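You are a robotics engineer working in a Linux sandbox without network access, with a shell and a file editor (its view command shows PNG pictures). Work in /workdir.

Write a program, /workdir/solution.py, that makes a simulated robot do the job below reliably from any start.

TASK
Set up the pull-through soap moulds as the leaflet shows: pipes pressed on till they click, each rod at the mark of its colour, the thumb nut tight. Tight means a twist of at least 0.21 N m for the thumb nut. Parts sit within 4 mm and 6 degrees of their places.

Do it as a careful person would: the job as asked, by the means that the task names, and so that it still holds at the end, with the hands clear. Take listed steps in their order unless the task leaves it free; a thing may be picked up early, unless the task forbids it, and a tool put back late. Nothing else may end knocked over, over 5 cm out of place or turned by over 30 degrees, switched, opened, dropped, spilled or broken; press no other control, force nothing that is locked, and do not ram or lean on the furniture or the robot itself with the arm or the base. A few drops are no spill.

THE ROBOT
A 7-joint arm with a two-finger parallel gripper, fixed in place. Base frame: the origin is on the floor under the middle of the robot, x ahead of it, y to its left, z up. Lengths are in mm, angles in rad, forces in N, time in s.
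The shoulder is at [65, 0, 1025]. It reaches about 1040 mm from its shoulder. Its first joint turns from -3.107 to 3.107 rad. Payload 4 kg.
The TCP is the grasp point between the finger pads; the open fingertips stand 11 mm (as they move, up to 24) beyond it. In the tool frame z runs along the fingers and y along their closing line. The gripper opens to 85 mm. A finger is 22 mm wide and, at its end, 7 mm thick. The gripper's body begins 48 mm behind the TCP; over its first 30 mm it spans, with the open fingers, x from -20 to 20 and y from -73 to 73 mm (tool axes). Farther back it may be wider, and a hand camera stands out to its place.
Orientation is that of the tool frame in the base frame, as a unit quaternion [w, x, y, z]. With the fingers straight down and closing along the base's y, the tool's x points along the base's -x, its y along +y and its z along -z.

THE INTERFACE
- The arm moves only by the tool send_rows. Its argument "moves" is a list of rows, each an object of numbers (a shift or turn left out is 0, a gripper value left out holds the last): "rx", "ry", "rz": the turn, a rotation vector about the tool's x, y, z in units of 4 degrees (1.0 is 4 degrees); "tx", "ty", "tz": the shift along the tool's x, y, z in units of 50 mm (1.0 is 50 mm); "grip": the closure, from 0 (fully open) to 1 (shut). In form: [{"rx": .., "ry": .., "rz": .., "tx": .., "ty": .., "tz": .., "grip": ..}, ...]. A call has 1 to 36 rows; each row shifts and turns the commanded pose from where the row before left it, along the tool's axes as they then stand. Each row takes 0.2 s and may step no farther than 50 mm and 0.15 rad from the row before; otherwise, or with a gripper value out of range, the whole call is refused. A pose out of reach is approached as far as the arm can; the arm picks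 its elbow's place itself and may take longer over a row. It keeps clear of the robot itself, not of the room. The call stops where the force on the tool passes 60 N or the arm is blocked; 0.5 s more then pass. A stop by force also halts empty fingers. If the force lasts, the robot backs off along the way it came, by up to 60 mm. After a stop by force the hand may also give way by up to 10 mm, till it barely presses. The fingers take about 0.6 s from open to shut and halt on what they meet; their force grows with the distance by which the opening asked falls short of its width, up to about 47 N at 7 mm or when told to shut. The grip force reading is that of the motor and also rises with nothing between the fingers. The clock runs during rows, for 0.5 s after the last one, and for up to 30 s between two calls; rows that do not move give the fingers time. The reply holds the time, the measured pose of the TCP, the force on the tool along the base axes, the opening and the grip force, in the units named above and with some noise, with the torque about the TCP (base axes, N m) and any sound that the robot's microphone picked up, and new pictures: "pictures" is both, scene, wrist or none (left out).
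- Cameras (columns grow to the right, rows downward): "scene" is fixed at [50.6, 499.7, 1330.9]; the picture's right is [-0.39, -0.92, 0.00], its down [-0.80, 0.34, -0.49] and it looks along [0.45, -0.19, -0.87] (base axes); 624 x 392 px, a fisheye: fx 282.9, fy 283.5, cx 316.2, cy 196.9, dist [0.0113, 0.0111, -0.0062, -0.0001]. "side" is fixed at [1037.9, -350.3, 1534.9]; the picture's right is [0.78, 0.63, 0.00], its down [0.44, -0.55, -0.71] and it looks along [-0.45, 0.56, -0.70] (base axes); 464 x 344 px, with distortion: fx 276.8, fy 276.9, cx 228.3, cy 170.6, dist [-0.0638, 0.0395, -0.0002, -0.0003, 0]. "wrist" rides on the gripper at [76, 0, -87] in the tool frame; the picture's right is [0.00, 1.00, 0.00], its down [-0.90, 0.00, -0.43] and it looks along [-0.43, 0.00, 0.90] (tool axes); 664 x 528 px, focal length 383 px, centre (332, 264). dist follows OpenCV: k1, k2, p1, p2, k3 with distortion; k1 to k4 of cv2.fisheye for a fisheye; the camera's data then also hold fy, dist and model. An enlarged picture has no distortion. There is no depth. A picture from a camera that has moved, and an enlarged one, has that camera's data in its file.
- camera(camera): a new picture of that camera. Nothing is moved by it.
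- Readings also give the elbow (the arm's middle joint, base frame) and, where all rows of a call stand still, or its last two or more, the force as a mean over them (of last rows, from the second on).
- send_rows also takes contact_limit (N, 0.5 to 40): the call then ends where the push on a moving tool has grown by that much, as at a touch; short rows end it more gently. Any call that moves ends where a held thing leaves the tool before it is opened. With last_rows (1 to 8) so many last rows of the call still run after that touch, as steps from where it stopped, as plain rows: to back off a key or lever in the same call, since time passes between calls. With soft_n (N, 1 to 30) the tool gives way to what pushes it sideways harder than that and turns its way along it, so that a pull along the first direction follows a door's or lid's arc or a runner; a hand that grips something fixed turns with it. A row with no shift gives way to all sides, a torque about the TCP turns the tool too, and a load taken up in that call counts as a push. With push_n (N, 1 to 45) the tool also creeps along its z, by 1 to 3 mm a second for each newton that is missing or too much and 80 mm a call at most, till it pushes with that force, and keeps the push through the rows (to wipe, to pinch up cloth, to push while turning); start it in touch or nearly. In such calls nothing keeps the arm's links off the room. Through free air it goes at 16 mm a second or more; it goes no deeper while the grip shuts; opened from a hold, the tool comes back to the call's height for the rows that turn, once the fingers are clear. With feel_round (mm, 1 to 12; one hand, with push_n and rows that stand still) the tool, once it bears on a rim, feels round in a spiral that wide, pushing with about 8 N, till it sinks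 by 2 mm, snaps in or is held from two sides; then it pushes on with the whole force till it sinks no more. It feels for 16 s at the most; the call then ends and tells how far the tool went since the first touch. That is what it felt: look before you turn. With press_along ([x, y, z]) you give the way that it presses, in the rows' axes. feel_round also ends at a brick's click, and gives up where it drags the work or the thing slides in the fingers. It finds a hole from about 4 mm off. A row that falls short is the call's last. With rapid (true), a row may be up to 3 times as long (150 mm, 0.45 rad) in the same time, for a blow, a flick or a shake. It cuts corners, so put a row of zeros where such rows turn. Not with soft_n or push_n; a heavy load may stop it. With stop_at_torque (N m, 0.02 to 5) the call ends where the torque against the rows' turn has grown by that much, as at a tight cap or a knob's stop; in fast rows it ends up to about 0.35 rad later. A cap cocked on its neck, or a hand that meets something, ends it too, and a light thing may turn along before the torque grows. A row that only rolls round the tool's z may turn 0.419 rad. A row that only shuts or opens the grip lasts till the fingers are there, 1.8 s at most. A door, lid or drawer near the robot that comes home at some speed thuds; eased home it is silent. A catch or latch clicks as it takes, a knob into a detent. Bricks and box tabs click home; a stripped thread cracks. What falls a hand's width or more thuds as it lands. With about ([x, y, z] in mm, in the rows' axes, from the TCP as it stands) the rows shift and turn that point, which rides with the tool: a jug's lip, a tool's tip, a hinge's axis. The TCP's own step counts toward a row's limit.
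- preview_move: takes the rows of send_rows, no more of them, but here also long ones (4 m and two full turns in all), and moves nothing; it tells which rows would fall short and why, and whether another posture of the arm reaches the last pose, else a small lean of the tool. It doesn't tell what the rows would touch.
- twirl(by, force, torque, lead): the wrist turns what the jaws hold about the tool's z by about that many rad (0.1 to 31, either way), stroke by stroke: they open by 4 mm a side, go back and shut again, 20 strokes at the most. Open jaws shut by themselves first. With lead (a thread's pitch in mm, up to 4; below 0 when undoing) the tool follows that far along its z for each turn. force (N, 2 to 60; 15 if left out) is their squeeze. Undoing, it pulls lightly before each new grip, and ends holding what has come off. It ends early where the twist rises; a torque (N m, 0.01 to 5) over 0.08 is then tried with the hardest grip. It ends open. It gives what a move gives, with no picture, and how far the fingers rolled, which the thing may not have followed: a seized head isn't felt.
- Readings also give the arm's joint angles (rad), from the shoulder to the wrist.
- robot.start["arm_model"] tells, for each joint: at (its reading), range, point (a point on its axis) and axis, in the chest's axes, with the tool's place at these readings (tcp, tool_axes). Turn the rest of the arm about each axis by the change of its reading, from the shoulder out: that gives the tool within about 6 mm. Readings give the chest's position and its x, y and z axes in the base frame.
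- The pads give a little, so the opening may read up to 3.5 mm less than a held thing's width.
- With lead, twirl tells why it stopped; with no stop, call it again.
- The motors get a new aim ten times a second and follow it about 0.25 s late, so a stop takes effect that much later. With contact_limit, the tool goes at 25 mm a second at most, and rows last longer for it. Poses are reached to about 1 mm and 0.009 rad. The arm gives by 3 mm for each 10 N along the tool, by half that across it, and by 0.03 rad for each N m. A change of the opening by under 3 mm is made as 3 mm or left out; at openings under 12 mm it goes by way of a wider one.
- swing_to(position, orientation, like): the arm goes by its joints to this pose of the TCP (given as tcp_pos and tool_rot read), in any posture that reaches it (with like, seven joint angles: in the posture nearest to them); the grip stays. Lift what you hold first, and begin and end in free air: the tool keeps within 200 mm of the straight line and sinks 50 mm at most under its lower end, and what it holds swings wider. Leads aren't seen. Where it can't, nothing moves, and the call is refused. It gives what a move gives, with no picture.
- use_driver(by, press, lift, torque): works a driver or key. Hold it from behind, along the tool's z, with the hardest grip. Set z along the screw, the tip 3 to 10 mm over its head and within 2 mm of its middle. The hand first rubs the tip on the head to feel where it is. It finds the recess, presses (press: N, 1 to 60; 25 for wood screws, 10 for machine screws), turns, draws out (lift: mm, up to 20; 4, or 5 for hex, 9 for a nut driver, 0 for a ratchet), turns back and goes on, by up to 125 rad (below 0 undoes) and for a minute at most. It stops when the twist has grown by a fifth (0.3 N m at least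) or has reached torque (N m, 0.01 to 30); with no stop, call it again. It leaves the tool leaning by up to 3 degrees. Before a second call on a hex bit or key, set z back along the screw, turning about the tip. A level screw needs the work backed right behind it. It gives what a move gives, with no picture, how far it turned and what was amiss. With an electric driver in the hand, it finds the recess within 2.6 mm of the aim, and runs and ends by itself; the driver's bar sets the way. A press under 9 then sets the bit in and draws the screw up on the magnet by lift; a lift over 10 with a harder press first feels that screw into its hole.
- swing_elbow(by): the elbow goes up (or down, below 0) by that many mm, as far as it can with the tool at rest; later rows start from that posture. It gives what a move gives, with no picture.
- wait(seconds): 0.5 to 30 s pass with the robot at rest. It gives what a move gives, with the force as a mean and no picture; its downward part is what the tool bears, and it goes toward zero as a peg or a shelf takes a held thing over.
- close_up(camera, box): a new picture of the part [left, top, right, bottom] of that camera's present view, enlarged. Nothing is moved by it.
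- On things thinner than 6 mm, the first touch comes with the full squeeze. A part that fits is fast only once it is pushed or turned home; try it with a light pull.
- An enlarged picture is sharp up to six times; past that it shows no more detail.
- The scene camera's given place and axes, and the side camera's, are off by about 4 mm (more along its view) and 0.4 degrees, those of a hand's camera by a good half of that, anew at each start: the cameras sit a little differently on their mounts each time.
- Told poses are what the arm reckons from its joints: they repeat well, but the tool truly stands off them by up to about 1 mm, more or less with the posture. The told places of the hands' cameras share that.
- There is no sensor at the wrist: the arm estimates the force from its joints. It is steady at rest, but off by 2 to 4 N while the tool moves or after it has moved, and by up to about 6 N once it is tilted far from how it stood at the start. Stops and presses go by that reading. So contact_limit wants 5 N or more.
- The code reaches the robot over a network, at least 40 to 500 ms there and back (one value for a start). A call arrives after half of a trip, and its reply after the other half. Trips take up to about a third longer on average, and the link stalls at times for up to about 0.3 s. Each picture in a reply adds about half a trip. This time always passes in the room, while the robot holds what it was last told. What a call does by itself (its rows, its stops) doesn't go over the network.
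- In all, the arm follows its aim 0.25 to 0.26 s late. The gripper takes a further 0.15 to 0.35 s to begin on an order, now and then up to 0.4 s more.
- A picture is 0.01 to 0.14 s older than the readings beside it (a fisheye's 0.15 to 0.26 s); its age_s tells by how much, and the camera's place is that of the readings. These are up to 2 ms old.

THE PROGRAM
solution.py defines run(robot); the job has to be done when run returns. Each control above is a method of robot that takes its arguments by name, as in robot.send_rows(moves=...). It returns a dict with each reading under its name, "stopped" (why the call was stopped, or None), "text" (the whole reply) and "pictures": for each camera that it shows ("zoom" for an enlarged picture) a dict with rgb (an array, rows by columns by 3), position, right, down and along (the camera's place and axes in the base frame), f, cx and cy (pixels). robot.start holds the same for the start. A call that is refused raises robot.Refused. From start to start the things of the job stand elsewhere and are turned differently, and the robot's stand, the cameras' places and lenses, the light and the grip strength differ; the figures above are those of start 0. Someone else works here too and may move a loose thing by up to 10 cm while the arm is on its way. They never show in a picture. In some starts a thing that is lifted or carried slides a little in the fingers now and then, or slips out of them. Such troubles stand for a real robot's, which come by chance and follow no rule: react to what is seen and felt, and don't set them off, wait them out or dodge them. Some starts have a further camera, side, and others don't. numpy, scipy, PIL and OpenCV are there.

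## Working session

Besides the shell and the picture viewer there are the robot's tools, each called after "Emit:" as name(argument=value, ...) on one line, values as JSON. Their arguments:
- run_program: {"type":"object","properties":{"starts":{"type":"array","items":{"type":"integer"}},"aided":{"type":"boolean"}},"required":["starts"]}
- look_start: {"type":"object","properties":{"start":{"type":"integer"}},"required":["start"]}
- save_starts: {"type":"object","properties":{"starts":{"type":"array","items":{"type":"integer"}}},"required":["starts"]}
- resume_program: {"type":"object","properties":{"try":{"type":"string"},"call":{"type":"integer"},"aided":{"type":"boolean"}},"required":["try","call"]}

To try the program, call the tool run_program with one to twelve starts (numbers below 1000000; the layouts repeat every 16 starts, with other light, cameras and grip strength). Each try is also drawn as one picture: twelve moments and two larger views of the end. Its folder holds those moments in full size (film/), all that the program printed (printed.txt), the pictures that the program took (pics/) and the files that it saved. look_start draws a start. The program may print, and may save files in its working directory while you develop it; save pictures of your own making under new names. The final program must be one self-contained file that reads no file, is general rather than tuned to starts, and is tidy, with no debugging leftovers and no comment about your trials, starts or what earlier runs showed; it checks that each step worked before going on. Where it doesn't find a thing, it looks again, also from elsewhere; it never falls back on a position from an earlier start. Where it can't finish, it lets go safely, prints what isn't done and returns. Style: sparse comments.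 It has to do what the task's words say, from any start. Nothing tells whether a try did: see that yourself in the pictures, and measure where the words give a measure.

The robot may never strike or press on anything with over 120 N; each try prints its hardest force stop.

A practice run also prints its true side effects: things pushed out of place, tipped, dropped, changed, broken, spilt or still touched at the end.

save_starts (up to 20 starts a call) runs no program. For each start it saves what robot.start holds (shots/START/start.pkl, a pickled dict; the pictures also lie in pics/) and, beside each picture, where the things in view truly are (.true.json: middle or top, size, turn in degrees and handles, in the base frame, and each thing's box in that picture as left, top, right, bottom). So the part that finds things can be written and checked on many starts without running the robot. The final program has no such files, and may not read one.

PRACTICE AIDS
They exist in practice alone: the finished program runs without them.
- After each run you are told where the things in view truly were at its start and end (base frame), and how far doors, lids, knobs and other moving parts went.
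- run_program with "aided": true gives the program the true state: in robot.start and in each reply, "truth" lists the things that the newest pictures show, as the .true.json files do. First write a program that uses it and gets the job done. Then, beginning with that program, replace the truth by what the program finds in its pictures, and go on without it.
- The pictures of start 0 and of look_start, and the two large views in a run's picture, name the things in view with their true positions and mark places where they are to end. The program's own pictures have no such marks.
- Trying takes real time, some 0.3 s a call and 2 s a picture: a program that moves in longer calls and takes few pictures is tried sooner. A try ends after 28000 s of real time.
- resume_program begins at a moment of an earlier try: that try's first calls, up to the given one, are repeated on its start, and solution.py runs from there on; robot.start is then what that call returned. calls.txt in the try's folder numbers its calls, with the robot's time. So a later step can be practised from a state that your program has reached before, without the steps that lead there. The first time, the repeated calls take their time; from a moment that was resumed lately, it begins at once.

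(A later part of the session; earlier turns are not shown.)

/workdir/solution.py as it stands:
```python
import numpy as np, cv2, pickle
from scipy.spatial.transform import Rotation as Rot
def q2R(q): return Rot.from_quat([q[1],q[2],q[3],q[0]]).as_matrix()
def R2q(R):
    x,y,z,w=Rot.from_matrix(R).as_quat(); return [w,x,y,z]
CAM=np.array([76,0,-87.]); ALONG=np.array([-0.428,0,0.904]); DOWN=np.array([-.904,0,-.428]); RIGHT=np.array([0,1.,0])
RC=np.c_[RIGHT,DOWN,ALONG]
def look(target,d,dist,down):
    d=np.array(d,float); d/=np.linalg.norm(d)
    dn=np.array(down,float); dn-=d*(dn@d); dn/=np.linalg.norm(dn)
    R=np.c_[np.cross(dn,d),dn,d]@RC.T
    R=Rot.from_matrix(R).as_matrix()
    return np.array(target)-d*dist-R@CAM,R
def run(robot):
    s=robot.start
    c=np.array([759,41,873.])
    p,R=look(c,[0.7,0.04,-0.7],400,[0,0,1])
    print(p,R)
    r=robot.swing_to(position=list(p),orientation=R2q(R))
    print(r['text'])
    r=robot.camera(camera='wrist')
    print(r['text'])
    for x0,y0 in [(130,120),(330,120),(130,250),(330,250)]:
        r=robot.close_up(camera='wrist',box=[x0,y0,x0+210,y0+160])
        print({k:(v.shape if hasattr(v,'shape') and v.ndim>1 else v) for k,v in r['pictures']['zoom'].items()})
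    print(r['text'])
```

View /workdir/v/a.png

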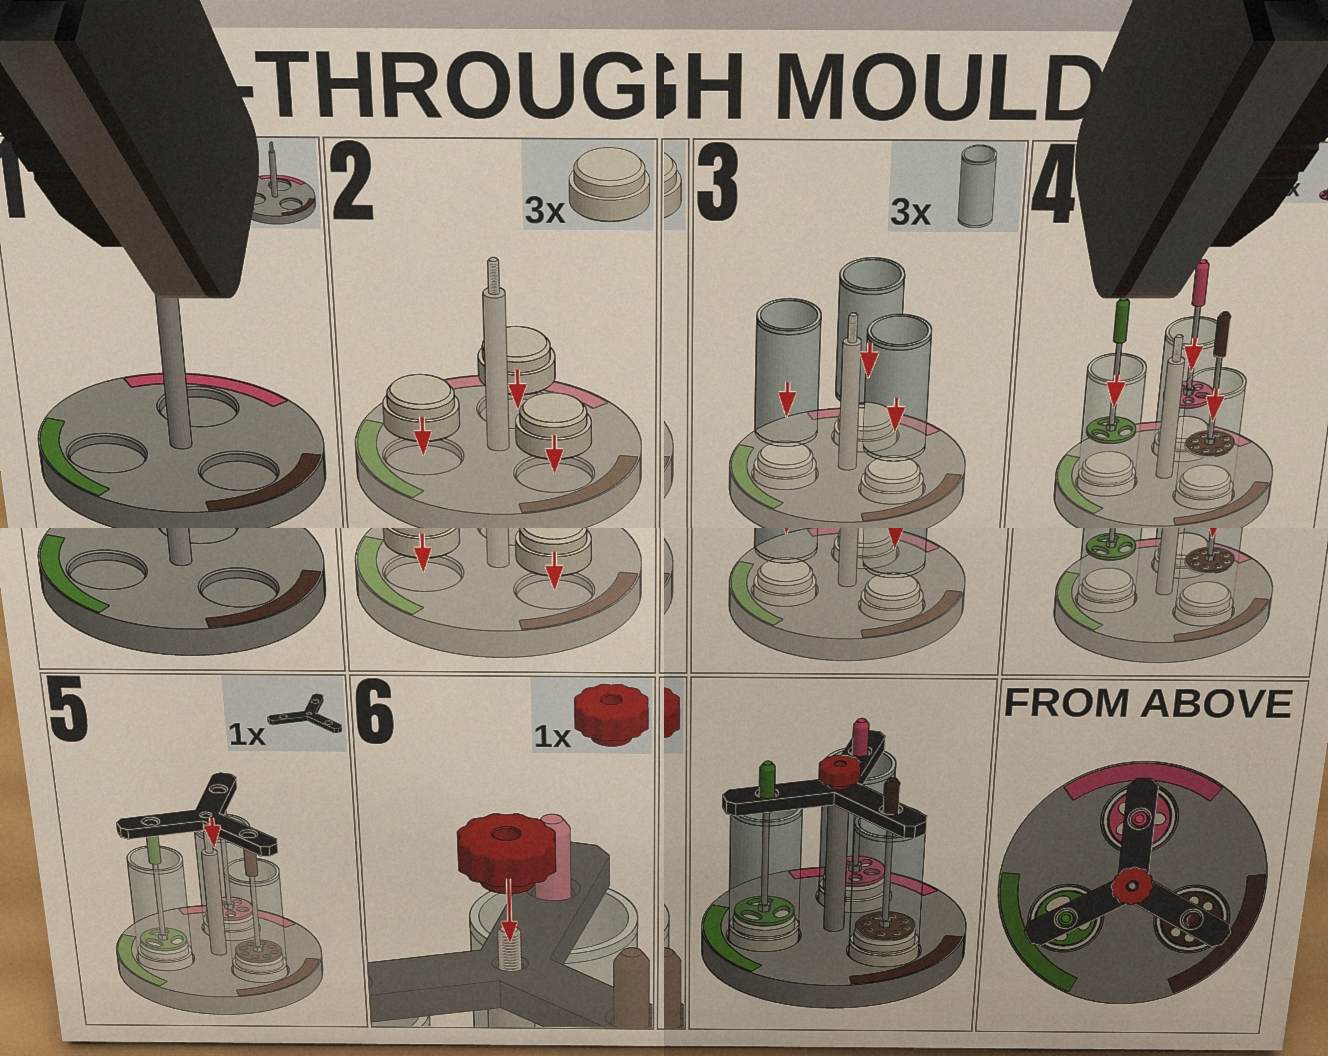

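```bash
cd /workdir; cat > devlib.py <<'E'
import numpy as np, cv2, pickle, json
from scipy.spatial.transform import Rotation as Rot
def q2R(q): return Rot.from_quat([q[1],q[2],q[3],q[0]]).as_matrix()
def R2q(R):
    x,y,z,w=Rot.from_matrix(R).as_quat(); return [float(w),float(x),float(y),float(z)]
CAM=np.array([76,0,-87.]); ALONG=np.array([-0.428,0,0.904]); DOWN=np.array([-.904,0,-.428]); RIGHT=np.array([0,1.,0])
RC=np.c_[RIGHT,DOWN,ALONG]
def look(target,az,el,dist):
    az=np.radians(az);el=np.radians(el)
    h=np.array([np.cos(az),np.sin(az),0])
    d=h*np.cos(el)-np.array([0,0,np.sin(el)])
    dn=h*np.sin(el)+np.array([0,0,np.cos(el)])
    R=np.c_[np.cross(dn,d),dn,d]@RC.T
    R=Rot.from_matrix(R).as_matrix()
    return np.array(target)-d*dist-R@CAM,R
def down(az):
    az=np.radians(az)
    x=-np.array([np.cos(az),np.sin(az),0]);z=np.array([0,0,-1.])
    return np.c_[x,np.cross(z,x),z]
class A:
    def __init__(s,robot):
        s.r=robot; s.take(robot.start); s.log=[]
    def take(s,r):
        if 'tcp_pos' in r:
            s.last=r; s.p=np.array(r['tcp_pos'],float); s.R=q2R(r['tool_rot'])
        return r
    def rows(s,p,R,step=40,rstep=.12,grip=None,nmin=1):
        rv=Rot.from_matrix(s.R.T@R).as_rotvec()
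        n=int(max(nmin,np.ceil(np.linalg.norm(p-s.p)/step),np.ceil(np.linalg.norm(rv)/rstep)))
        out=[];Rk=s.R.copy()
        for k in range(n):
            t=Rk.T@(p-s.p)/n/50; r=np.degrees(rv/n)/4
            row=dict(tx=t[0],ty=t[1],tz=t[2],rx=r[0],ry=r[1],rz=r[2])
            if grip is not None: row['grip']=grip
            out.append({a:float(b) for a,b in row.items()}); Rk=Rk@Rot.from_rotvec(rv/n).as_matrix()
        return out
    def go(s,p,R=None,step=40,rstep=.12,grip=None,**kw):
        p=np.array(p,float); R=s.R if R is None else R
        rows=s.rows(p,R,step,rstep,grip)
        for i in range(0,len(rows),36):
            r=s.take(s.r.send_rows(moves=rows[i:i+36],pictures='none',**kw))
            if r['stopped']: break
        print('go',np.round(p,1),'err',np.round(s.p-p,1),'rot',np.round(np.degrees(Rot.from_matrix(s.R@R.T).as_rotvec()),2),'F',r['wrist_force'],'w',r['grip_width'],'t',r['t'],r['stopped'] or '',r.get('sound',''))
        return r
    def grip(s,w):
        r=s.take(s.r.send_rows(moves=[{'grip':float(1-w/85)}],pictures='none'))
        print('grip',w,r['grip_width'],r['grasp_force'],r['wrist_force'],r['t'])
        return r
    def shot(s,name,pt=None,size=None):
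        pic=s.r.camera(camera='wrist')['pictures']['wrist']
        if pt is not None:
            d=np.array(pt)-pic['position'];z=d@pic['along']
            u=pic['f']*(d@pic['right'])/z+pic['cx'];v=pic['f']*(d@pic['down'])/z+pic['cy']
            h=size*pic['f']/z/2;w=h*664/528
            pic=s.r.close_up(camera='wrist',box=[int(max(0,u-w)),int(max(0,v-h)),int(min(664,u+w)),int(min(528,v+h))])['pictures']['zoom']
        pickle.dump(dict(pic,tcp=s.p,R=s.R),open(name+'.pkl','wb'))
        return pic
E
cat > mk.sh <<'E'
#!/bin/bash
cat devlib.py "$1" > solution.py
E
chmod +x mk.sh
cat > e1.py <<'E'
def run(robot):
    a=A(robot)
    T=dict(stand=([515,408,790],260),stud=([515,408,900],80),bung=([315,345,755],80),pipe=([192,580,808],170),lp=([212,477,776],160),green=([693,341,814],190),pink=([737,154,822],190),brown=([860,-28,755],190),yoke=([619,74,764],190),nut=([693,19,758],60))
    a.go(a.p+[0,0,0],down(45))
    for n in ['pipe','lp','bung','stand','stud','green','pink','yoke','nut','brown']:
        c,sz=T[n]
        az=np.degrees(np.arctan2(c[1],c[0]-65))
        for k,(el,dist) in enumerate([(90,330),(45,380)]):
            if n in('pipe','lp','bung') and k==1: az=80
            p,R=look(c,az,el,dist)
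            if p[2]<990: p,R=look(c,az,el,dist+(990-p[2])/np.sin(np.radians(el)))
            a.go(p,R)
            a.shot(f'{n}{k}',c,sz)
    print(a.last['text'])
E
./mk.sh e1.py
```

```text
(no output)
```

Emit:
run_program(starts=[0], aided=true)

```text
start 0: the program ran to its end; ended at 59 s after 61 calls; force stops 0; side effects: none; picture: runs/004_start0/film.png
truly, at the start (base frame, mm): column stand middle [515.0, 408.0, 832.0], turned -45.0 degrees; pipe bung middle [315.0, 345.0, 755.0], turned -38.0 degrees; pipe bung middle [386.0, 508.0, 755.0], turned 9.0 degrees; pipe bung middle [79.0, 642.0, 755.0], turned 13.0 degrees; pink pull rod middle [737.0, 154.0, 822.0], turned -50.0 degrees; green pull rod middle [693.0, 341.0, 814.0], turned 148.0 degrees; brown pull rod middle [860.0, -28.0, 755.0], turned -138.0 degrees; three-armed yoke middle [619.0, 74.0, 764.0], turned -50.0 degrees; clear pipe middle [212.0, 477.0, 776.0], turned 83.0 degrees; clear pipe middle [192.0, 580.0, 808.0], turned -45.0 degrees; clear pipe middle [292.0, 644.0, 776.0], turned -169.0 degrees; thumb nut middle [693.0, 19.0, 758.0], turned -50.0 degrees; pipe board middle [227.0, 545.0, 744.0], turned -45.0 degrees
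truly, at the end (base frame, mm): column stand middle [515.0, 408.0, 832.0], turned -45.0 degrees; pipe bung middle [315.0, 345.0, 755.0], turned -38.0 degrees; pipe bung middle [386.0, 508.0, 755.0], turned 9.0 degrees; pipe bung middle [79.0, 642.0, 755.0], turned 13.0 degrees; pink pull rod middle [737.0, 154.0, 822.0], turned -50.0 degrees; green pull rod middle [693.0, 341.0, 814.0], turned 148.0 degrees; brown pull rod middle [860.0, -28.0, 755.0], turned -138.0 degrees; three-armed yoke middle [619.0, 74.0, 764.0], turned -50.0 degrees; clear pipe middle [212.0, 477.0, 776.0], turned 83.0 degrees; clear pipe middle [192.0, 580.0, 808.0], turned -45.0 degrees; clear pipe middle [292.0, 644.0, 776.0], turned -169.0 degrees; thumb nut middle [693.0, 19.0, 758.0], turned -50.0 degrees; pull rod board middle [660.0, 89.0, 749.0], turned -50.0 degrees
 -9.79] F [1.6, 0.9, 0.8] w 85.1 t 4.0  
go [ 162.9  414.7 1020.3] err [-1.1  0.5 -0.2] rot [ 0.02 -0.18  0.09] F [1.1, 1.6, -0.4] w 85.1 t 6.8  
go [221.3 507.1 994.8] err [ 0.1 -1.7 -1.7] rot [ 0.41  0.07 -0.07] F [1.1, 0.6, -1.1] w 85.1 t 9.8  
go [182.6 310.1 990. ] err [1.  1.6 2.1] rot [-0.54 -0.04  0.02] F [0.5, 0.6, 0.4] w 85.1 t 13.2  
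go [333.5 370.5 990. ] err [-0.4  0.3  0.6] rot [ 0.02  0.35 -0.11] F [1.5, 1.4, 1.5] w 85.1 t 15.9  
go [281.9 157.4 990. ] err [ 0.5 -0.9 -0.1] rot [ 0.41 -0.44 -0.03] F [1.2, 1.3, 0.7] w 85.1 t 18.7  
go [ 538.3  429.1 1008.8] err [-51.4 -53.2  -6.8] rot [ 7.72 -4.15  7.28] F [1.1, 0.9, 1.5] w 85.1 t 22.4  
go [ 390.6  295.3 1002.3] err [-0.8 -0.1 -0.3] rot [ 0.04 -0.17 -0.23] F [0.1, 1.7, -0.2] w 85.1 t 24.9  
go [ 538.3  429.1 1118.8] err [-51.6 -46.2 -41.4] rot [ 1.088e+01 -1.179e+01 -1.000e-02] F [0.7, 0.7, -0.5] w 85.1 t 27.6  
go [ 390.6  295.3 1112.3] err [ 0.2 -0.3  0.9] rot [-0.17 -0.25 -0.27] F [-1.1, 0.5, -1.2] w 85.1 t 30.0  
go [ 720.6  356.  1032.8] err [-147.1  -27.2   34.6] rot [ 11.41 -16.28   5.75] F [1.3, 0.1, 0.4] w 85.1 t 33.1  
go [ 545.5  260.9 1026.3] err [-0.5  0.9  0.3] rot [ 0.08 -0.27 -0.07] F [0.7, 0.0, -1.2] w 85.1 t 35.5  
go [ 767.7  161.  1040.8] err [-106.    47.5   -8.1] rot [  7.72 -19.96   7.28] F [0.8, 0.3, 0.1] w 85.1 t 38.1  
go [ 573.4  116.5 1034.3] err [-0.3 -0.2  1.1] rot [ 0.19 -0.36 -0.3 ] F [-0.6, 1.0, -1.5] w 85.1 t 40.7  
go [650.2  78.2 990. ] err [-16.    8.6   8.3] rot [ 1.72 -8.84  1.1 ] F [1.3, 0.3, 0.3] w 85.1 t 43.2  
go [439.1  50.  990. ] err [-0.6  0.3 -0.1] rot [-0.34 -0.43 -0.11] F [-0.4, 0.2, 0.2] w 85.1 t 46.1  
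go [724.4  20.  990. ] err [-66.9   7.   -1.5] rot [  0.9  -10.37   1.05] F [1.0, 0.8, 0.0] w 85.1 t 49.7  
go [505.6  13.3 990. ] err [-0.2 -0.6 -0.7] rot [-0.07  0.08  0.  ] F [0.3, 1.4, -0.5] w 85.1 t 52.7  
go [891.4 -29.1 990. ] err [-178.4   20.6    0. ] rot [ -0.09 -20.87   2.17] F [1.1, 2.5, 0.7] w 85.1 t 56.2  
go [669.6 -21.3 990. ] err [-0.1  0.4  0.8] rot [ 0.24 -0.15 -0.03] F [0.2, 0.8, -1.1] w 85.1 t 58.6  
t: 58.6
tcp_pos: [669.5, -20.9, 990.8]
tool_rot: [0.172, 0.018, 0.985, -0.001]
wrist_force: [0.2, 0.8, -1.1]
wrist_torque: [0.02, 0.14, 0.12]
grip_width: 85.1
grasp_force: 0.0
joint angles: [-0.574, 0.735, -1.025, 1.374, 0.801, 1.07, 2.592]
elbow: [288.9, -158.2, 1339.8]
joints allow a turn about the tool's z of: [6.283, -0.524]
chest position: [0.0, 0.1, 1024.8]
chest axes: [[1.0, 0.0, 0.0], [0.0, 1.0, 0.0], [0.0, 0.0, 1.0]]
```

```bash
cd /workdir; ls runs/004_start0; cat > mont.py <<'E'
import sys,pickle,cv2,numpy as np
def load(f):
    if f.endswith('.pkl'): return pickle.load(open(f,'rb'))['rgb'][:,:,::-1]
    return cv2.imread(f)
def mont(ims,cols,out,flip=False,scale=1):
    if flip: ims=[i[::-1,::-1] for i in ims]
    if scale!=1: ims=[cv2.resize(np.ascontiguousarray(i),None,fx=scale,fy=scale,interpolation=cv2.INTER_AREA) for i in ims]
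    h=max(i.shape[0] for i in ims);w=max(i.shape[1] for i in ims)
    ims=[cv2.copyMakeBorder(np.ascontiguousarray(i),0,h-i.shape[0],0,w-i.shape[1],0) for i in ims]
    while len(ims)%cols: ims.append(ims[0]*0)
    cv2.imwrite(out,np.vstack([np.hstack(ims[i:i+cols]) for i in range(0,len(ims),cols)]))
if __name__=='__main__':
    a=sys.argv[1:]
    mont([load(f) for f in a[4:]],int(a[1]),a[0],int(a[2]),float(a[3]))
E
d=runs/004_start0; python3 mont.py v/a.png 2 1 1 $d/{pipe1,lp1,bung1,stand1}.pkl;  python3 mont.py v/b.png 2 1 1 $d/{stud1,green1,pink1,brown1}.pkl; python3 mont.py v/c.png 2 1 1 $d/{yoke0,yoke1,nut0,nut1}.pkl
```

```text
brown0.pkl
brown1.pkl
bung0.pkl
bung1.pkl
calls.txt
film
film.png
green0.pkl
green1.pkl
lp0.pkl
lp1.pkl
nut0.pkl
nut1.pkl
pics
pink0.pkl
pink1.pkl
pipe0.pkl
pipe1.pkl
printed.txt
solution.py
stand0.pkl
stand1.pkl
stud0.pkl
stud1.pkl
yoke0.pkl
yoke1.pkl
```

View /workdir/v/a.png

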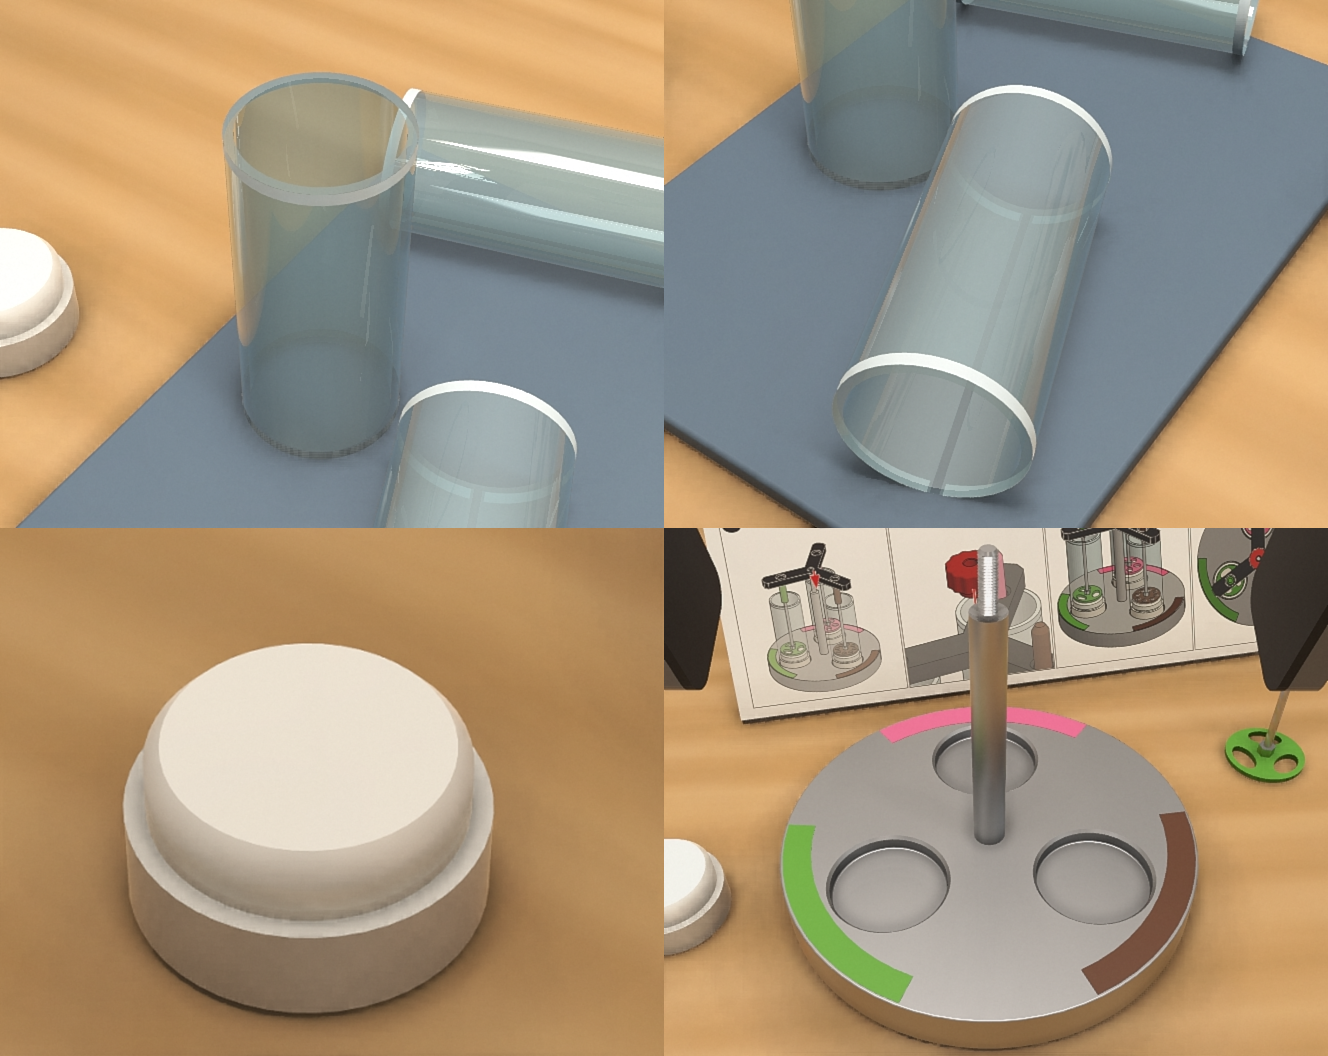

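View /workdir/v/b.png

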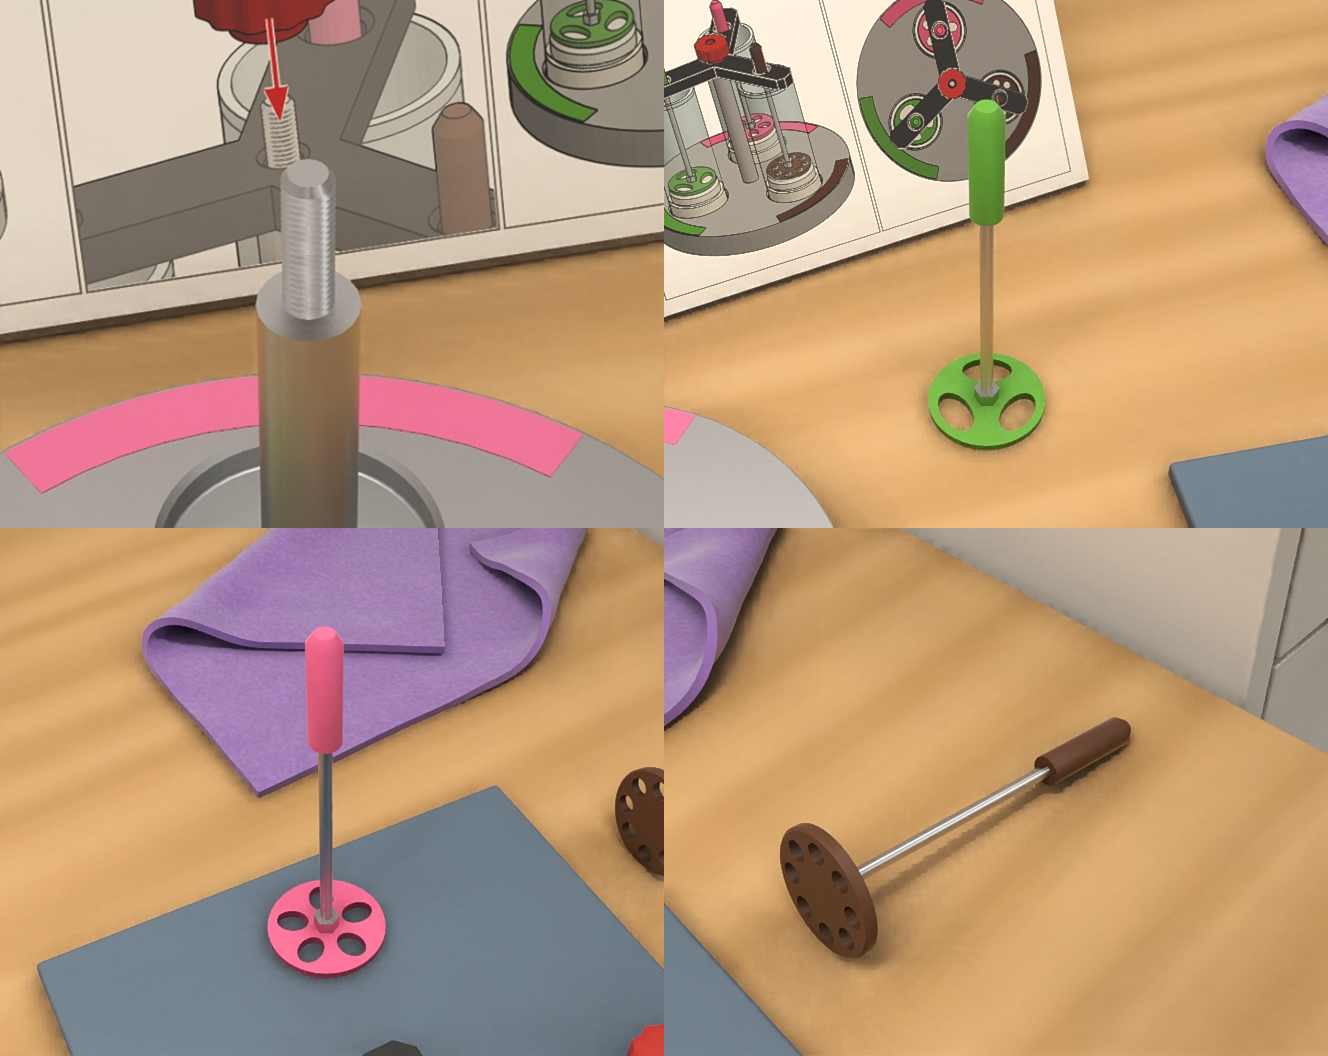

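View /workdir/v/c.png

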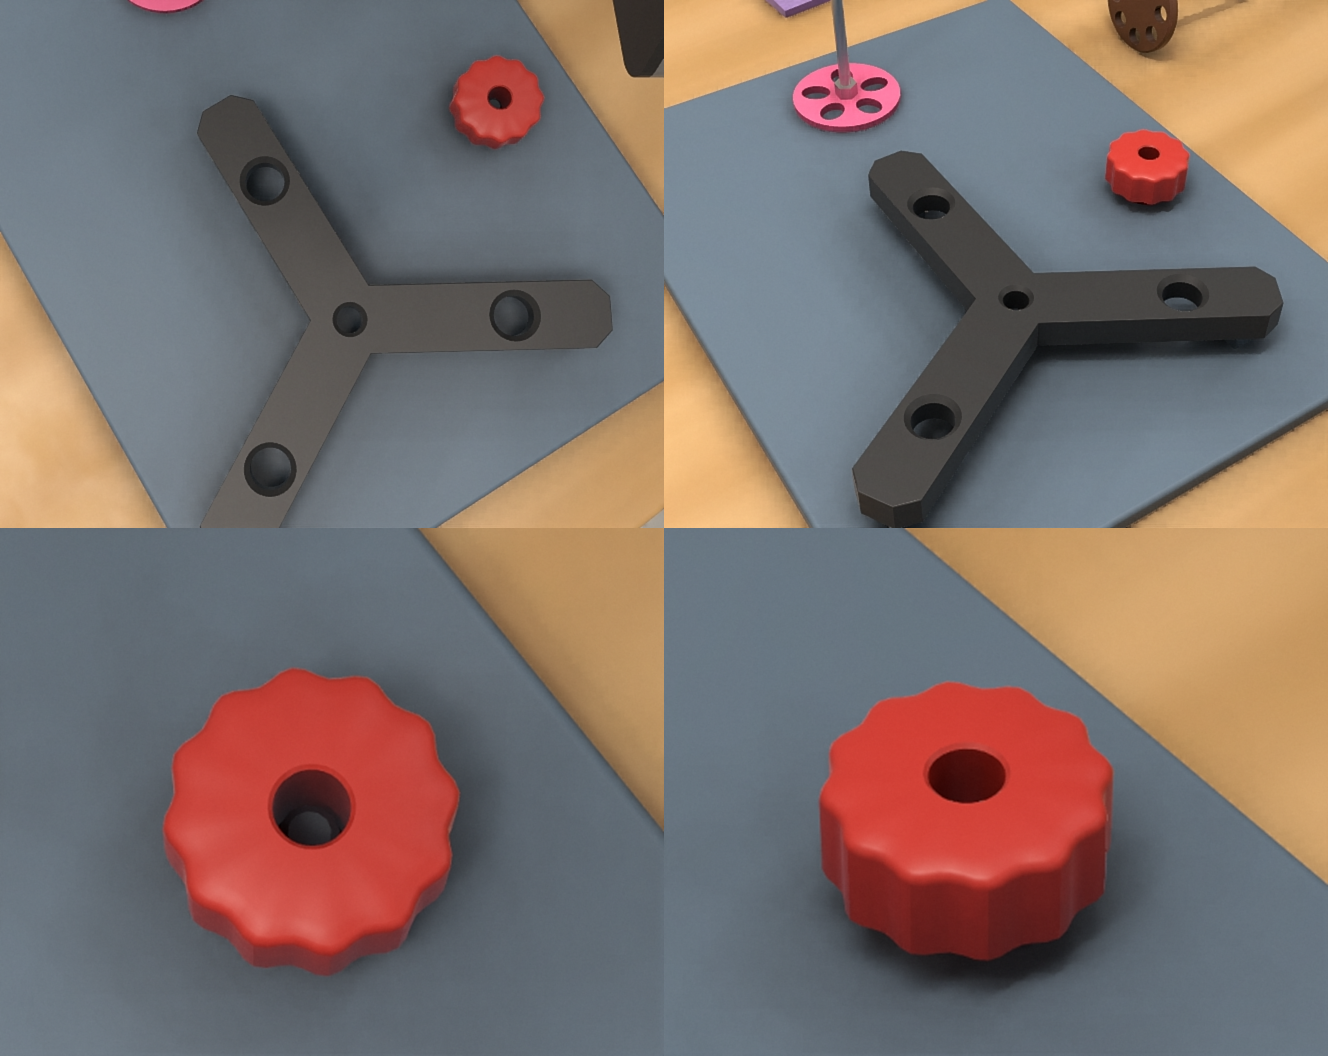

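```bash
cd /workdir; cat > e2.py <<'E'
def run(robot):
    a=A(robot)
    def sc(name,cam='scene',size=420,off=-110):
        pic=robot.start['pictures'][cam]
        d=a.p+a.R[:,2]*off-pic['position'];z=d@pic['along'];x=d@pic['right'];y=d@pic['down']
        r=np.hypot(x,y);th=np.arctan2(r,z)
        u=pic['f']*th*x/r+pic['cx'];v=pic['f']*th*y/r+pic['cy']
        h=size*pic['f']/np.linalg.norm(d)/2
        p=robot.close_up(camera=cam,box=[int(max(0,u-h)),int(max(0,v-h)),int(u+h),int(v+h)])['pictures']['zoom']
        pickle.dump(dict(p,tcp=a.p,R=a.R),open(name+'.pkl','wb'))
    P=np.array([400,0,1130.])
    a.go(P,down(0))
    for k in range(3):
        r=a.take(robot.send_rows(moves=[{}],pictures='none')); print(r['tcp_pos'],r['tool_rot'],r['t'])
    sc('g0')
    a.shot('w85')
    a.go(P,down(90)); sc('g1')
    for w in (70,56,33,24,12,0):
        a.grip(w); sc(f'g_{w}'); a.shot(f'w{w}')
    a.grip(85)
    a.go(P,down(0))
    T=dict(stand=([523,-93,770],200,-10,22,420),stud=([523,-93,900],70,-10,15,330),stand2=([523,-93,760],240,40,65,330),bung=([301,-86,755],70,-85,30,400),yoke=([406,-362,764],100,-55,22,450),nut=([360,-518,750],50,-70,22,450),rod=([540,-297,822],170,-35,22,420),pipe=([447,287,808],150,40,22,450))
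    for n,(c,sz,az,el,dist) in T.items():
        p,R=look(c,az,el,dist)
        a.go([a.p[0],a.p[1],1050])
        a.go([p[0],p[1],1050],R)
        a.go(p,R)
        a.shot(n,c,sz)
    print(a.last['text'])
E
./mk.sh e2.py
```

```text
(no output)
```

Emit:
run_program(starts=[15], aided=true)

```text
start 15: the program ran to its end; ended at 54 s after 68 calls; force stops 0; side effects: none; picture: runs/005_start15/film.png
truly, at the start (base frame, mm): column stand middle [523.0, -93.0, 832.0], turned -114.0 degrees; pipe bung middle [301.0, -86.0, 755.0], turned -111.0 degrees; pipe bung middle [515.0, 104.0, 760.0], turned -45.0 degrees; pipe bung middle [330.0, 147.0, 761.0], turned -18.0 degrees; pink pull rod middle [642.0, -381.0, 814.0], turned 6.0 degrees; green pull rod middle [540.0, -297.0, 822.0], turned -145.0 degrees; brown pull rod middle [560.0, -472.0, 822.0], turned 137.0 degrees; three-armed yoke middle [406.0, -362.0, 764.0], turned -92.0 degrees; clear pipe middle [364.0, 263.0, 776.0], turned 3.0 degrees; clear pipe middle [447.0, 287.0, 808.0], turned -102.0 degrees; clear pipe middle [551.0, 275.0, 776.0], turned -33.0 degrees; thumb nut middle [360.0, -518.0, 750.0], turned 88.0 degrees; pipe board middle [437.0, 238.0, 744.0], turned -102.0 degrees; pull-through mould leaflet middle [817.0, -120.0, 873.0], turned -80.0 degrees
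truly, at the end (base frame, mm): column stand middle [523.0, -93.0, 832.0], turned -114.0 degrees; pipe bung middle [301.0, -86.0, 755.0], turned -111.0 degrees; pipe bung middle [515.0, 104.0, 760.0], turned -45.0 degrees; pipe bung middle [330.0, 147.0, 761.0], turned -18.0 degrees; pink pull rod middle [642.0, -381.0, 814.0], turned 6.0 degrees; green pull rod middle [540.0, -297.0, 822.0], turned -145.0 degrees; brown pull rod middle [560.0, -472.0, 822.0], turned 137.0 degrees; three-armed yoke middle [406.0, -362.0, 764.0], turned -92.0 degrees; clear pipe middle [364.0, 263.0, 776.0], turned 3.0 degrees; clear pipe middle [447.0, 287.0, 808.0], turned -102.0 degrees; clear pipe middle [551.0, 275.0, 776.0], turned -33.0 degrees; thumb nut middle [360.0, -518.0, 750.0], turned 88.0 degrees; pipe board middle [437.0, 238.0, 744.0], turned -102.0 degrees
, -0.8] w 84.8 t 25.4  
go [ 302.   -53.4 1050. ] err [ 0.  -0.1  1.2] rot [ 0.06 -0.01  0.15] F [-0.3, 1.1, -0.8] w 84.8 t 26.3  
go [ 474.  -134.1 1050. ] err [-6.   4.1 -1.3] rot [ 0.24 -1.35 -1.46] F [-1.0, 1.7, -1.9] w 84.8 t 29.1  
go [ 474.  -134.1  971.6] err [-0.3 -0.4 -0.7] rot [-0.11 -0.37 -0.23] F [-0.6, 0.9, 0.3] w 84.8 t 30.0  
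go [ 473.7 -134.5 1050. ] err [ -0.4   1.  -35.7] rot [0. 0. 0.] F [-0.2, 1.6, -1.5] w 84.8 t 31.2  
go [ 280.6  147.5 1050. ] err [0.9 0.4 0.6] rot [-0.4  -0.16 -0.03] F [0.4, 1.1, 0.1] w 84.8 t 35.6  
go [280.6 147.5 926.7] err [-0.5  0.7 -0.4] rot [ 0.06  0.34 -0.1 ] F [-1.6, 1.3, -0.7] w 84.8 t 36.9  
go [ 280.1  148.2 1050. ] err [-0.3 -0.7  0.5] rot [0.33 0.04 0.08] F [-2.4, 0.1, 0.0] w 84.8 t 38.5  
go [ 232.6 -114.3 1050. ] err [-0.3  0.9 -0.2] rot [-0.17 -0.08 -0.01] F [-0.9, 0.8, -0.4] w 84.8 t 40.9  
go [ 232.6 -114.3  920.1] err [ -0.8   0.2 104.7] rot [-0.34 -0.04 -0.23] F [-1.1, 0.6, -0.3] w 84.8 t 42.0  
go [ 231.8 -114.1 1050. ] err [0.4 0.4 0.4] rot [ 0.2  -0.22  0.23] F [-0.8, 0.1, -0.4] w 84.8 t 42.9  
go [ 256.6 -233.8 1050. ] err [-0.1 -1.  -1.2] rot [0.24 0.32 0.18] F [-2.2, 0.5, -0.8] w 84.8 t 44.3  
go [ 256.6 -233.8  906.1] err [ 0.7 -0.1 92.6] rot [ 0.06  0.03 -0.25] F [-0.6, 0.0, -0.1] w 84.8 t 45.4  
go [ 257.3 -233.9 1050. ] err [ 0.3 -0.1  0.1] rot [0. 0. 0.] F [-0.9, 1.2, -0.2] w 84.8 t 46.6  
go [ 315.1 -139.5 1050. ] err [-0.2 -0.4  0.1] rot [ 0.1  -0.01  0.19] F [-0.7, 1.5, -1.4] w 84.8 t 48.3  
go [ 315.1 -139.5  966.9] err [ 0.  -0.5 57.3] rot [ 0.11  0.1  -0.07] F [-0.9, 0.4, -0.8] w 84.8 t 49.5  
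go [ 315.1 -140.  1050. ] err [-0.4  0.2  0.4] rot [ 0.1  -0.03  0.04] F [-1.2, 1.2, -1.2] w 84.8 t 50.5  
go [ 215.4   92.6 1050. ] err [ 25.  -59.8  -1. ] rot [ -0.34   0.   -19.23] F [-0.1, 1.1, -2.6] w 84.8 t 52.8  
go [215.4  92.6 964.1] err [ 25.2 -59.9  85. ] rot [-2.700e-01 -1.000e-02 -1.906e+01] F [0.1, 1.2, -2.3] w 84.8 t 53.6  
t: 53.6
tcp_pos: [240.6, 32.7, 1049.1]
tool_rot: [0.357, -0.17, 0.916, 0.064]
wrist_force: [0.1, 1.2, -2.3]
wrist_torque: [0.06, -0.09, -0.06]
grip_width: 84.8
grasp_force: 0.1
joint angles: [0.555, -0.974, 0.147, 2.494, 0.215, 0.88, 3.009]
elbow: [-232.9, -188.0, 1261.9]
out of reach, approached as far as the arm can: row 1 (row 1: the arm would meet the robot's body; short by 36.0 mm and 0.105 rad)
joints allow a turn about the tool's z of: [2.793, 0.0]
chest position: [-0.2, -0.1, 1024.9]
chest axes: [[1.0, 0.0, 0.0], [0.0, 1.0, 0.0], [0.0, 0.0, 1.0]]
```

```bash
cd /workdir; d=runs/005_start15; head -22 $d/printed.txt | cut -c1-150; python3 mont.py v/a.png 4 0 0.8 $d/{g0,g1,g_33,g_0}.pkl;  python3 mont.py v/b.png 3 1 0.7 $d/{stand,stud,stand2,bung,yoke,nut}.pkl; python3 mont.py v/c.png 3 0 .55 $d/{w85,w56,w12}.pkl
```

```text
go [ 400.    0. 1130.] err [-0.1 -0.5  0.1] rot [ 0.   -0.23  0.  ] F [0.2, 0.6, 0.4] w 85.2 t 1.6  
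[400.3, -0.2, 1130.0] [0.0, 0.0, 1.0, 0.0] 2.3
[400.3, -0.3, 1129.9] [0.0, 0.0, 1.0, 0.0] 3.1
[400.3, -0.3, 1129.9] [0.0, 0.0, 1.0, 0.0] 3.8
go [ 400.    0. 1130.] err [-1.   0.2 -0.7] rot [  0.25   0.08 -32.36] F [-0.5, 1.0, -0.9] w 85.2 t 6.5  
grip 70 70.4 0.1 [-0.6, 1.2, -0.8] 7.8
grip 56 56.4 0.0 [-0.4, 1.1, -0.7] 9.1
grip 33 33.2 0.1 [-0.5, 0.9, -0.7] 10.7
grip 24 24.4 0.0 [-0.5, 1.0, -0.7] 11.8
grip 12 12.4 0.0 [-0.5, 1.1, -0.8] 13.4
grip 0 0.0 33.6 [-0.4, 1.1, -0.6] 14.5
grip 85 84.8 0.1 [-0.5, 1.0, -0.7] 16.2
go [ 400.    0. 1130.] err [ 0.1 -0.1  0. ] rot [-0.34  0.   -0.11] F [-0.6, 1.0, -0.8] w 84.8 t 18.6  
go [ 4.001e+02 -1.000e-01  1.050e+03] err [0.5 0.7 0.2] rot [0.   0.12 0.23] F [0.1, 1.0, 0.5] w 84.8 t 19.6  
go [ 252.6  -45.3 1050. ] err [ 5.   1.  -0.9] rot [0.49 0.88 0.43] F [0.3, 0.4, -0.1] w 84.8 t 21.5  
go [252.6 -45.3 914.9] err [  5.2   1.2 134.3] rot [0.57 1.02 0.58] F [0.1, 0.0, -0.5] w 84.8 t 22.2  
go [ 257.8  -44.1 1050. ] err [ 0.2 -0.2  0.1] rot [0. 0. 0.] F [-0.7, 1.2, -0.5] w 84.8 t 23.2  
go [ 322.8  -57.7 1050. ] err [-21.7   4.3   2.3] rot [ 0.75  3.26 -0.03] F [-1.1, 1.1, -2.5] w 84.8 t 24.6  
go [322.8 -57.7 987. ] err [-20.8   4.3  64.1] rot [ 0.7   3.27 -0.18] F [-0.3, 1.0, -0.8] w 84.8 t 25.4  
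go [ 302.   -53.4 1050. ] err [ 0.  -0.1  1.2] rot [ 0.06 -0.01  0.15] F [-0.3, 1.1, -0.8] w 84.8 t 26.3  
go [ 474.  -134.1 1050. ] err [-6.   4.1 -1.3] rot [ 0.24 -1.35 -1.46] F [-1.0, 1.7, -1.9] w 84.8 t 29.1  
go [ 474.  -134.1  971.6] err [-0.3 -0.4 -0.7] rot [-0.11 -0.37 -0.23] F [-0.6, 0.9, 0.3] w 84.8 t 30.0  
```

View /workdir/v/a.png

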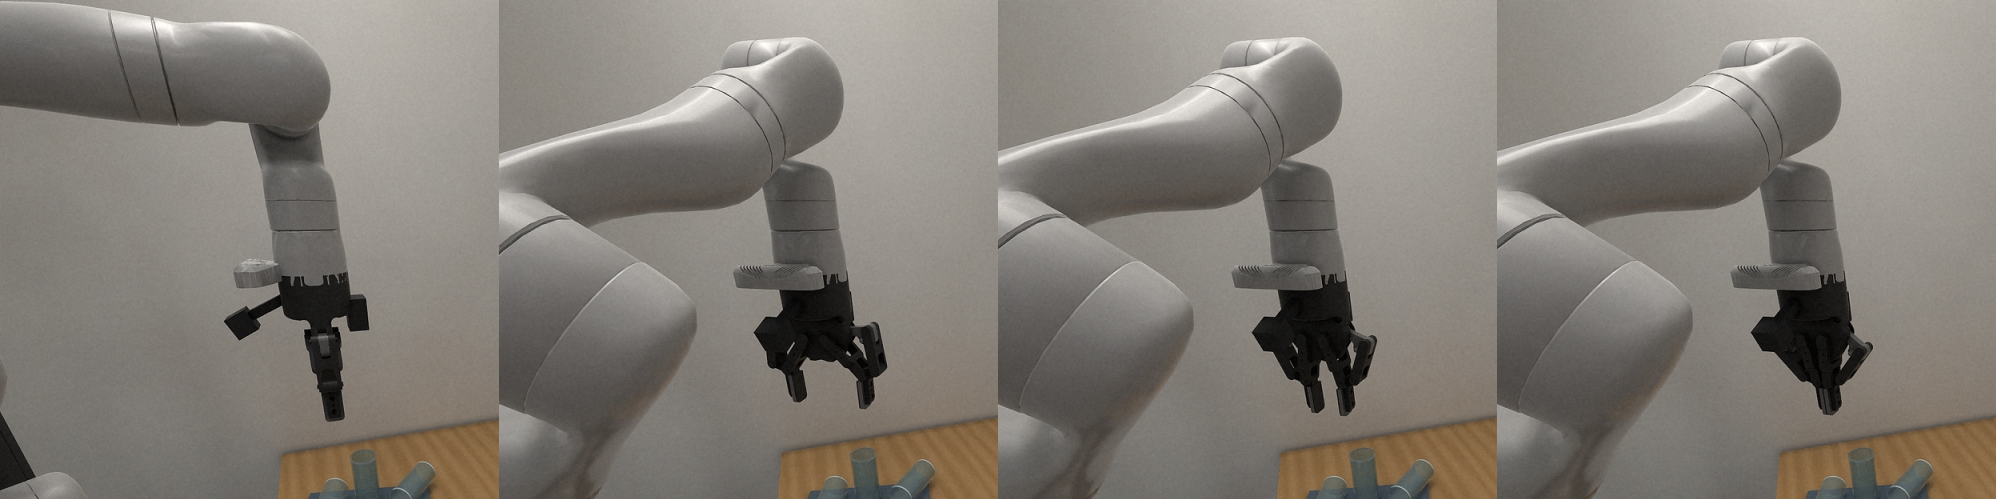

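View /workdir/v/b.png

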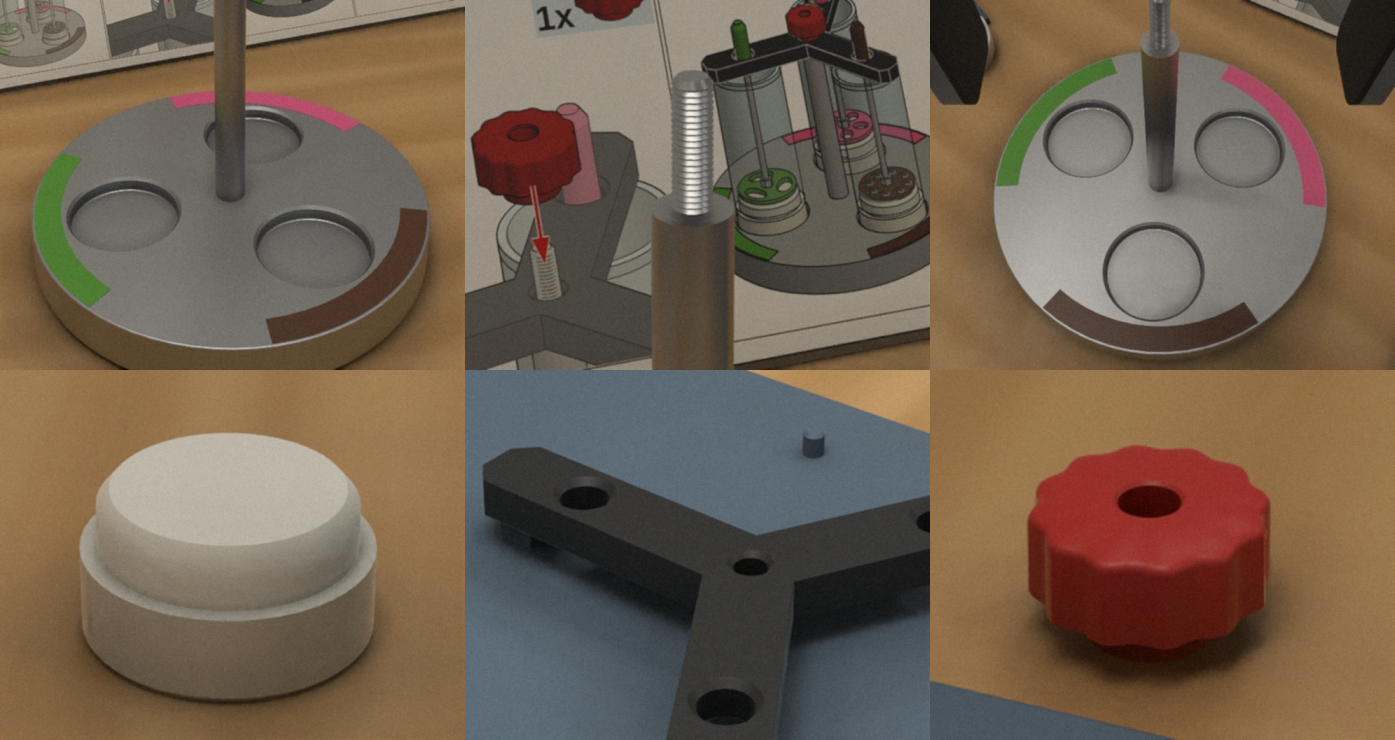

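View /workdir/v/c.png

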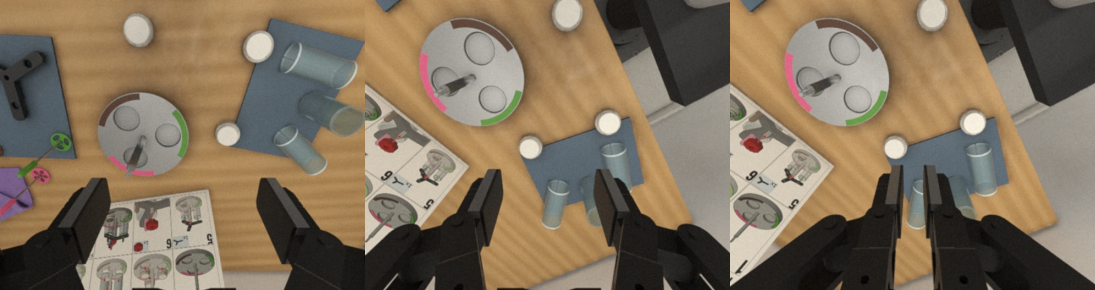

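```bash
cd /workdir; python3 - <<'E'
import pickle,numpy as np
from devlib import *
np.set_printoptions(precision=3,suppress=True,linewidth=150)
for s in range(0,16):
    d=pickle.load(open(f'shots/{s}/start.pkl','rb'))
    w=d['pictures']['wrist'];R=q2R(d['tool_rot'])
    print(s,R.T@(w['position']-d['tcp_pos']),R.T@w['along'],R.T@w['right'],w['f'],w['cx'],w['cy'],w['rgb'].shape,np.array(d['joint angles']))
E
ls runs/005_start15/film
```

```text
0 [ 75.2  -0.1 -86.9] [-0.428  0.001  0.904] [0.002 1.    0.   ] 382.9 332.0 264.0 (528, 664, 3) [ 1.545  0.138 -0.002  1.56   0.     1.442  1.595]
1 [ 76.1  -0.2 -86.7] [-0.431  0.001  0.902] [ 0.001  1.    -0.001] 382.9 332.0 264.0 (528, 664, 3) [-0.469  0.382 -1.084  1.428  0.335  1.529  2.545]
2 [ 76.     -0.226 -86.901] [-0.43  -0.002  0.903] [0.001 1.    0.003] 382.9 332.0 264.0 (528, 664, 3) [ 0.764  0.332 -0.045  1.545  0.014  1.265  2.33 ]
3 [ 75.9    -0.204 -86.6  ] [-0.431  0.001  0.903] [ 0.001  1.    -0.001] 382.9 332.0 264.0 (528, 664, 3) [ 0.545  0.492 -0.182  1.393  0.089  1.262  2.407]
4 [ 75.1  -0.2 -86.6] [-0.429  0.     0.903] [ 0.001  1.    -0.   ] 382.9 332.0 264.0 (528, 664, 3) [-0.344  0.326 -0.892  1.735  0.269  1.21   2.524]
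5 [ 75.026   0.05  -86.95 ] [-0.429 -0.001  0.903] [-0.     1.     0.002] 382.9 332.0 264.0 (528, 664, 3) [ 0.035  0.265 -0.536  1.459  0.136  1.454  2.567]
6 [ 75.6     0.173 -86.5  ] [-0.431  0.     0.903] [-0.001  1.    -0.   ] 382.9 332.0 264.0 (528, 664, 3) [ 1.634  0.436 -0.283  1.445  0.124  1.274  1.213]
7 [ 76.001  -0.275 -86.601] [-0.431 -0.002  0.902] [-0.001  1.     0.001] 382.9 332.0 264.0 (528, 664, 3) [ 0.297  0.506 -0.389  1.395  0.192  1.279  2.445]
8 [ 75.5   0.2 -86.6] [-0.43   0.001  0.903] [ 0.001  1.    -0.   ] 382.9 332.0 264.0 (528, 664, 3) [-0.71   0.288  0.063  1.641 -0.019  1.213 -2.363]
9 [ 76.175  -0.196 -86.748] [-0.429  0.     0.903] [-0.002  1.    -0.001] 382.9 332.0 264.0 (528, 664, 3) [ 0.918  0.286 -0.031  1.541  0.007  1.314  2.196]
10 [ 75.6     0.222 -86.6  ] [-0.431  0.002  0.902] [ 0.002  1.    -0.001] 382.9 332.0 264.0 (528, 664, 3) [ 1.52   0.347 -0.023  1.386  0.009  1.407  1.597]
11 [ 75.7   0.  -87. ] [-0.43  -0.001  0.903] [-0.  1.  0.] 382.9 332.0 264.0 (528, 664, 3) [-0.475  0.623 -0.925  1.417  0.499  1.346  2.674]
12 [ 75.074   0.098 -86.85 ] [-0.431 -0.001  0.902] [-0.001  1.     0.001] 382.9 332.0 264.0 (528, 664, 3) [ 1.025  0.278 -0.016  1.435  0.002  1.429  2.1  ]
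13 [ 75.6    -0.226 -87.001] [-0.429 -0.001  0.903] [0.001 1.    0.001] 382.9 332.0 264.0 (528, 664, 3) [ 0.604  0.286 -0.166  1.443  0.045  1.415  2.37 ]
14 [ 75.5  -0.1 -86.7] [-0.431  0.002  0.902] [ 0.001  1.    -0.001] 382.9 332.0 264.0 (528, 664, 3) [-0.995  0.283  0.007  1.506 -0.002  1.353 -2.142]
15 [ 76.1   0.  -86.8] [-0.431 -0.     0.902] [-0.001  1.    -0.   ] 382.9 332.0 264.0 (528, 664, 3) [-0.454  0.604 -0.925  1.37   0.478  1.398  2.677]
00_0s.png
01_7s.png
02_12s.png
03_19s.png
04_25s.png
05_30s.png
06_30s.png
07_36s.png
08_41s.png
09_47s.png
10_53s.png
11_54s.png
```

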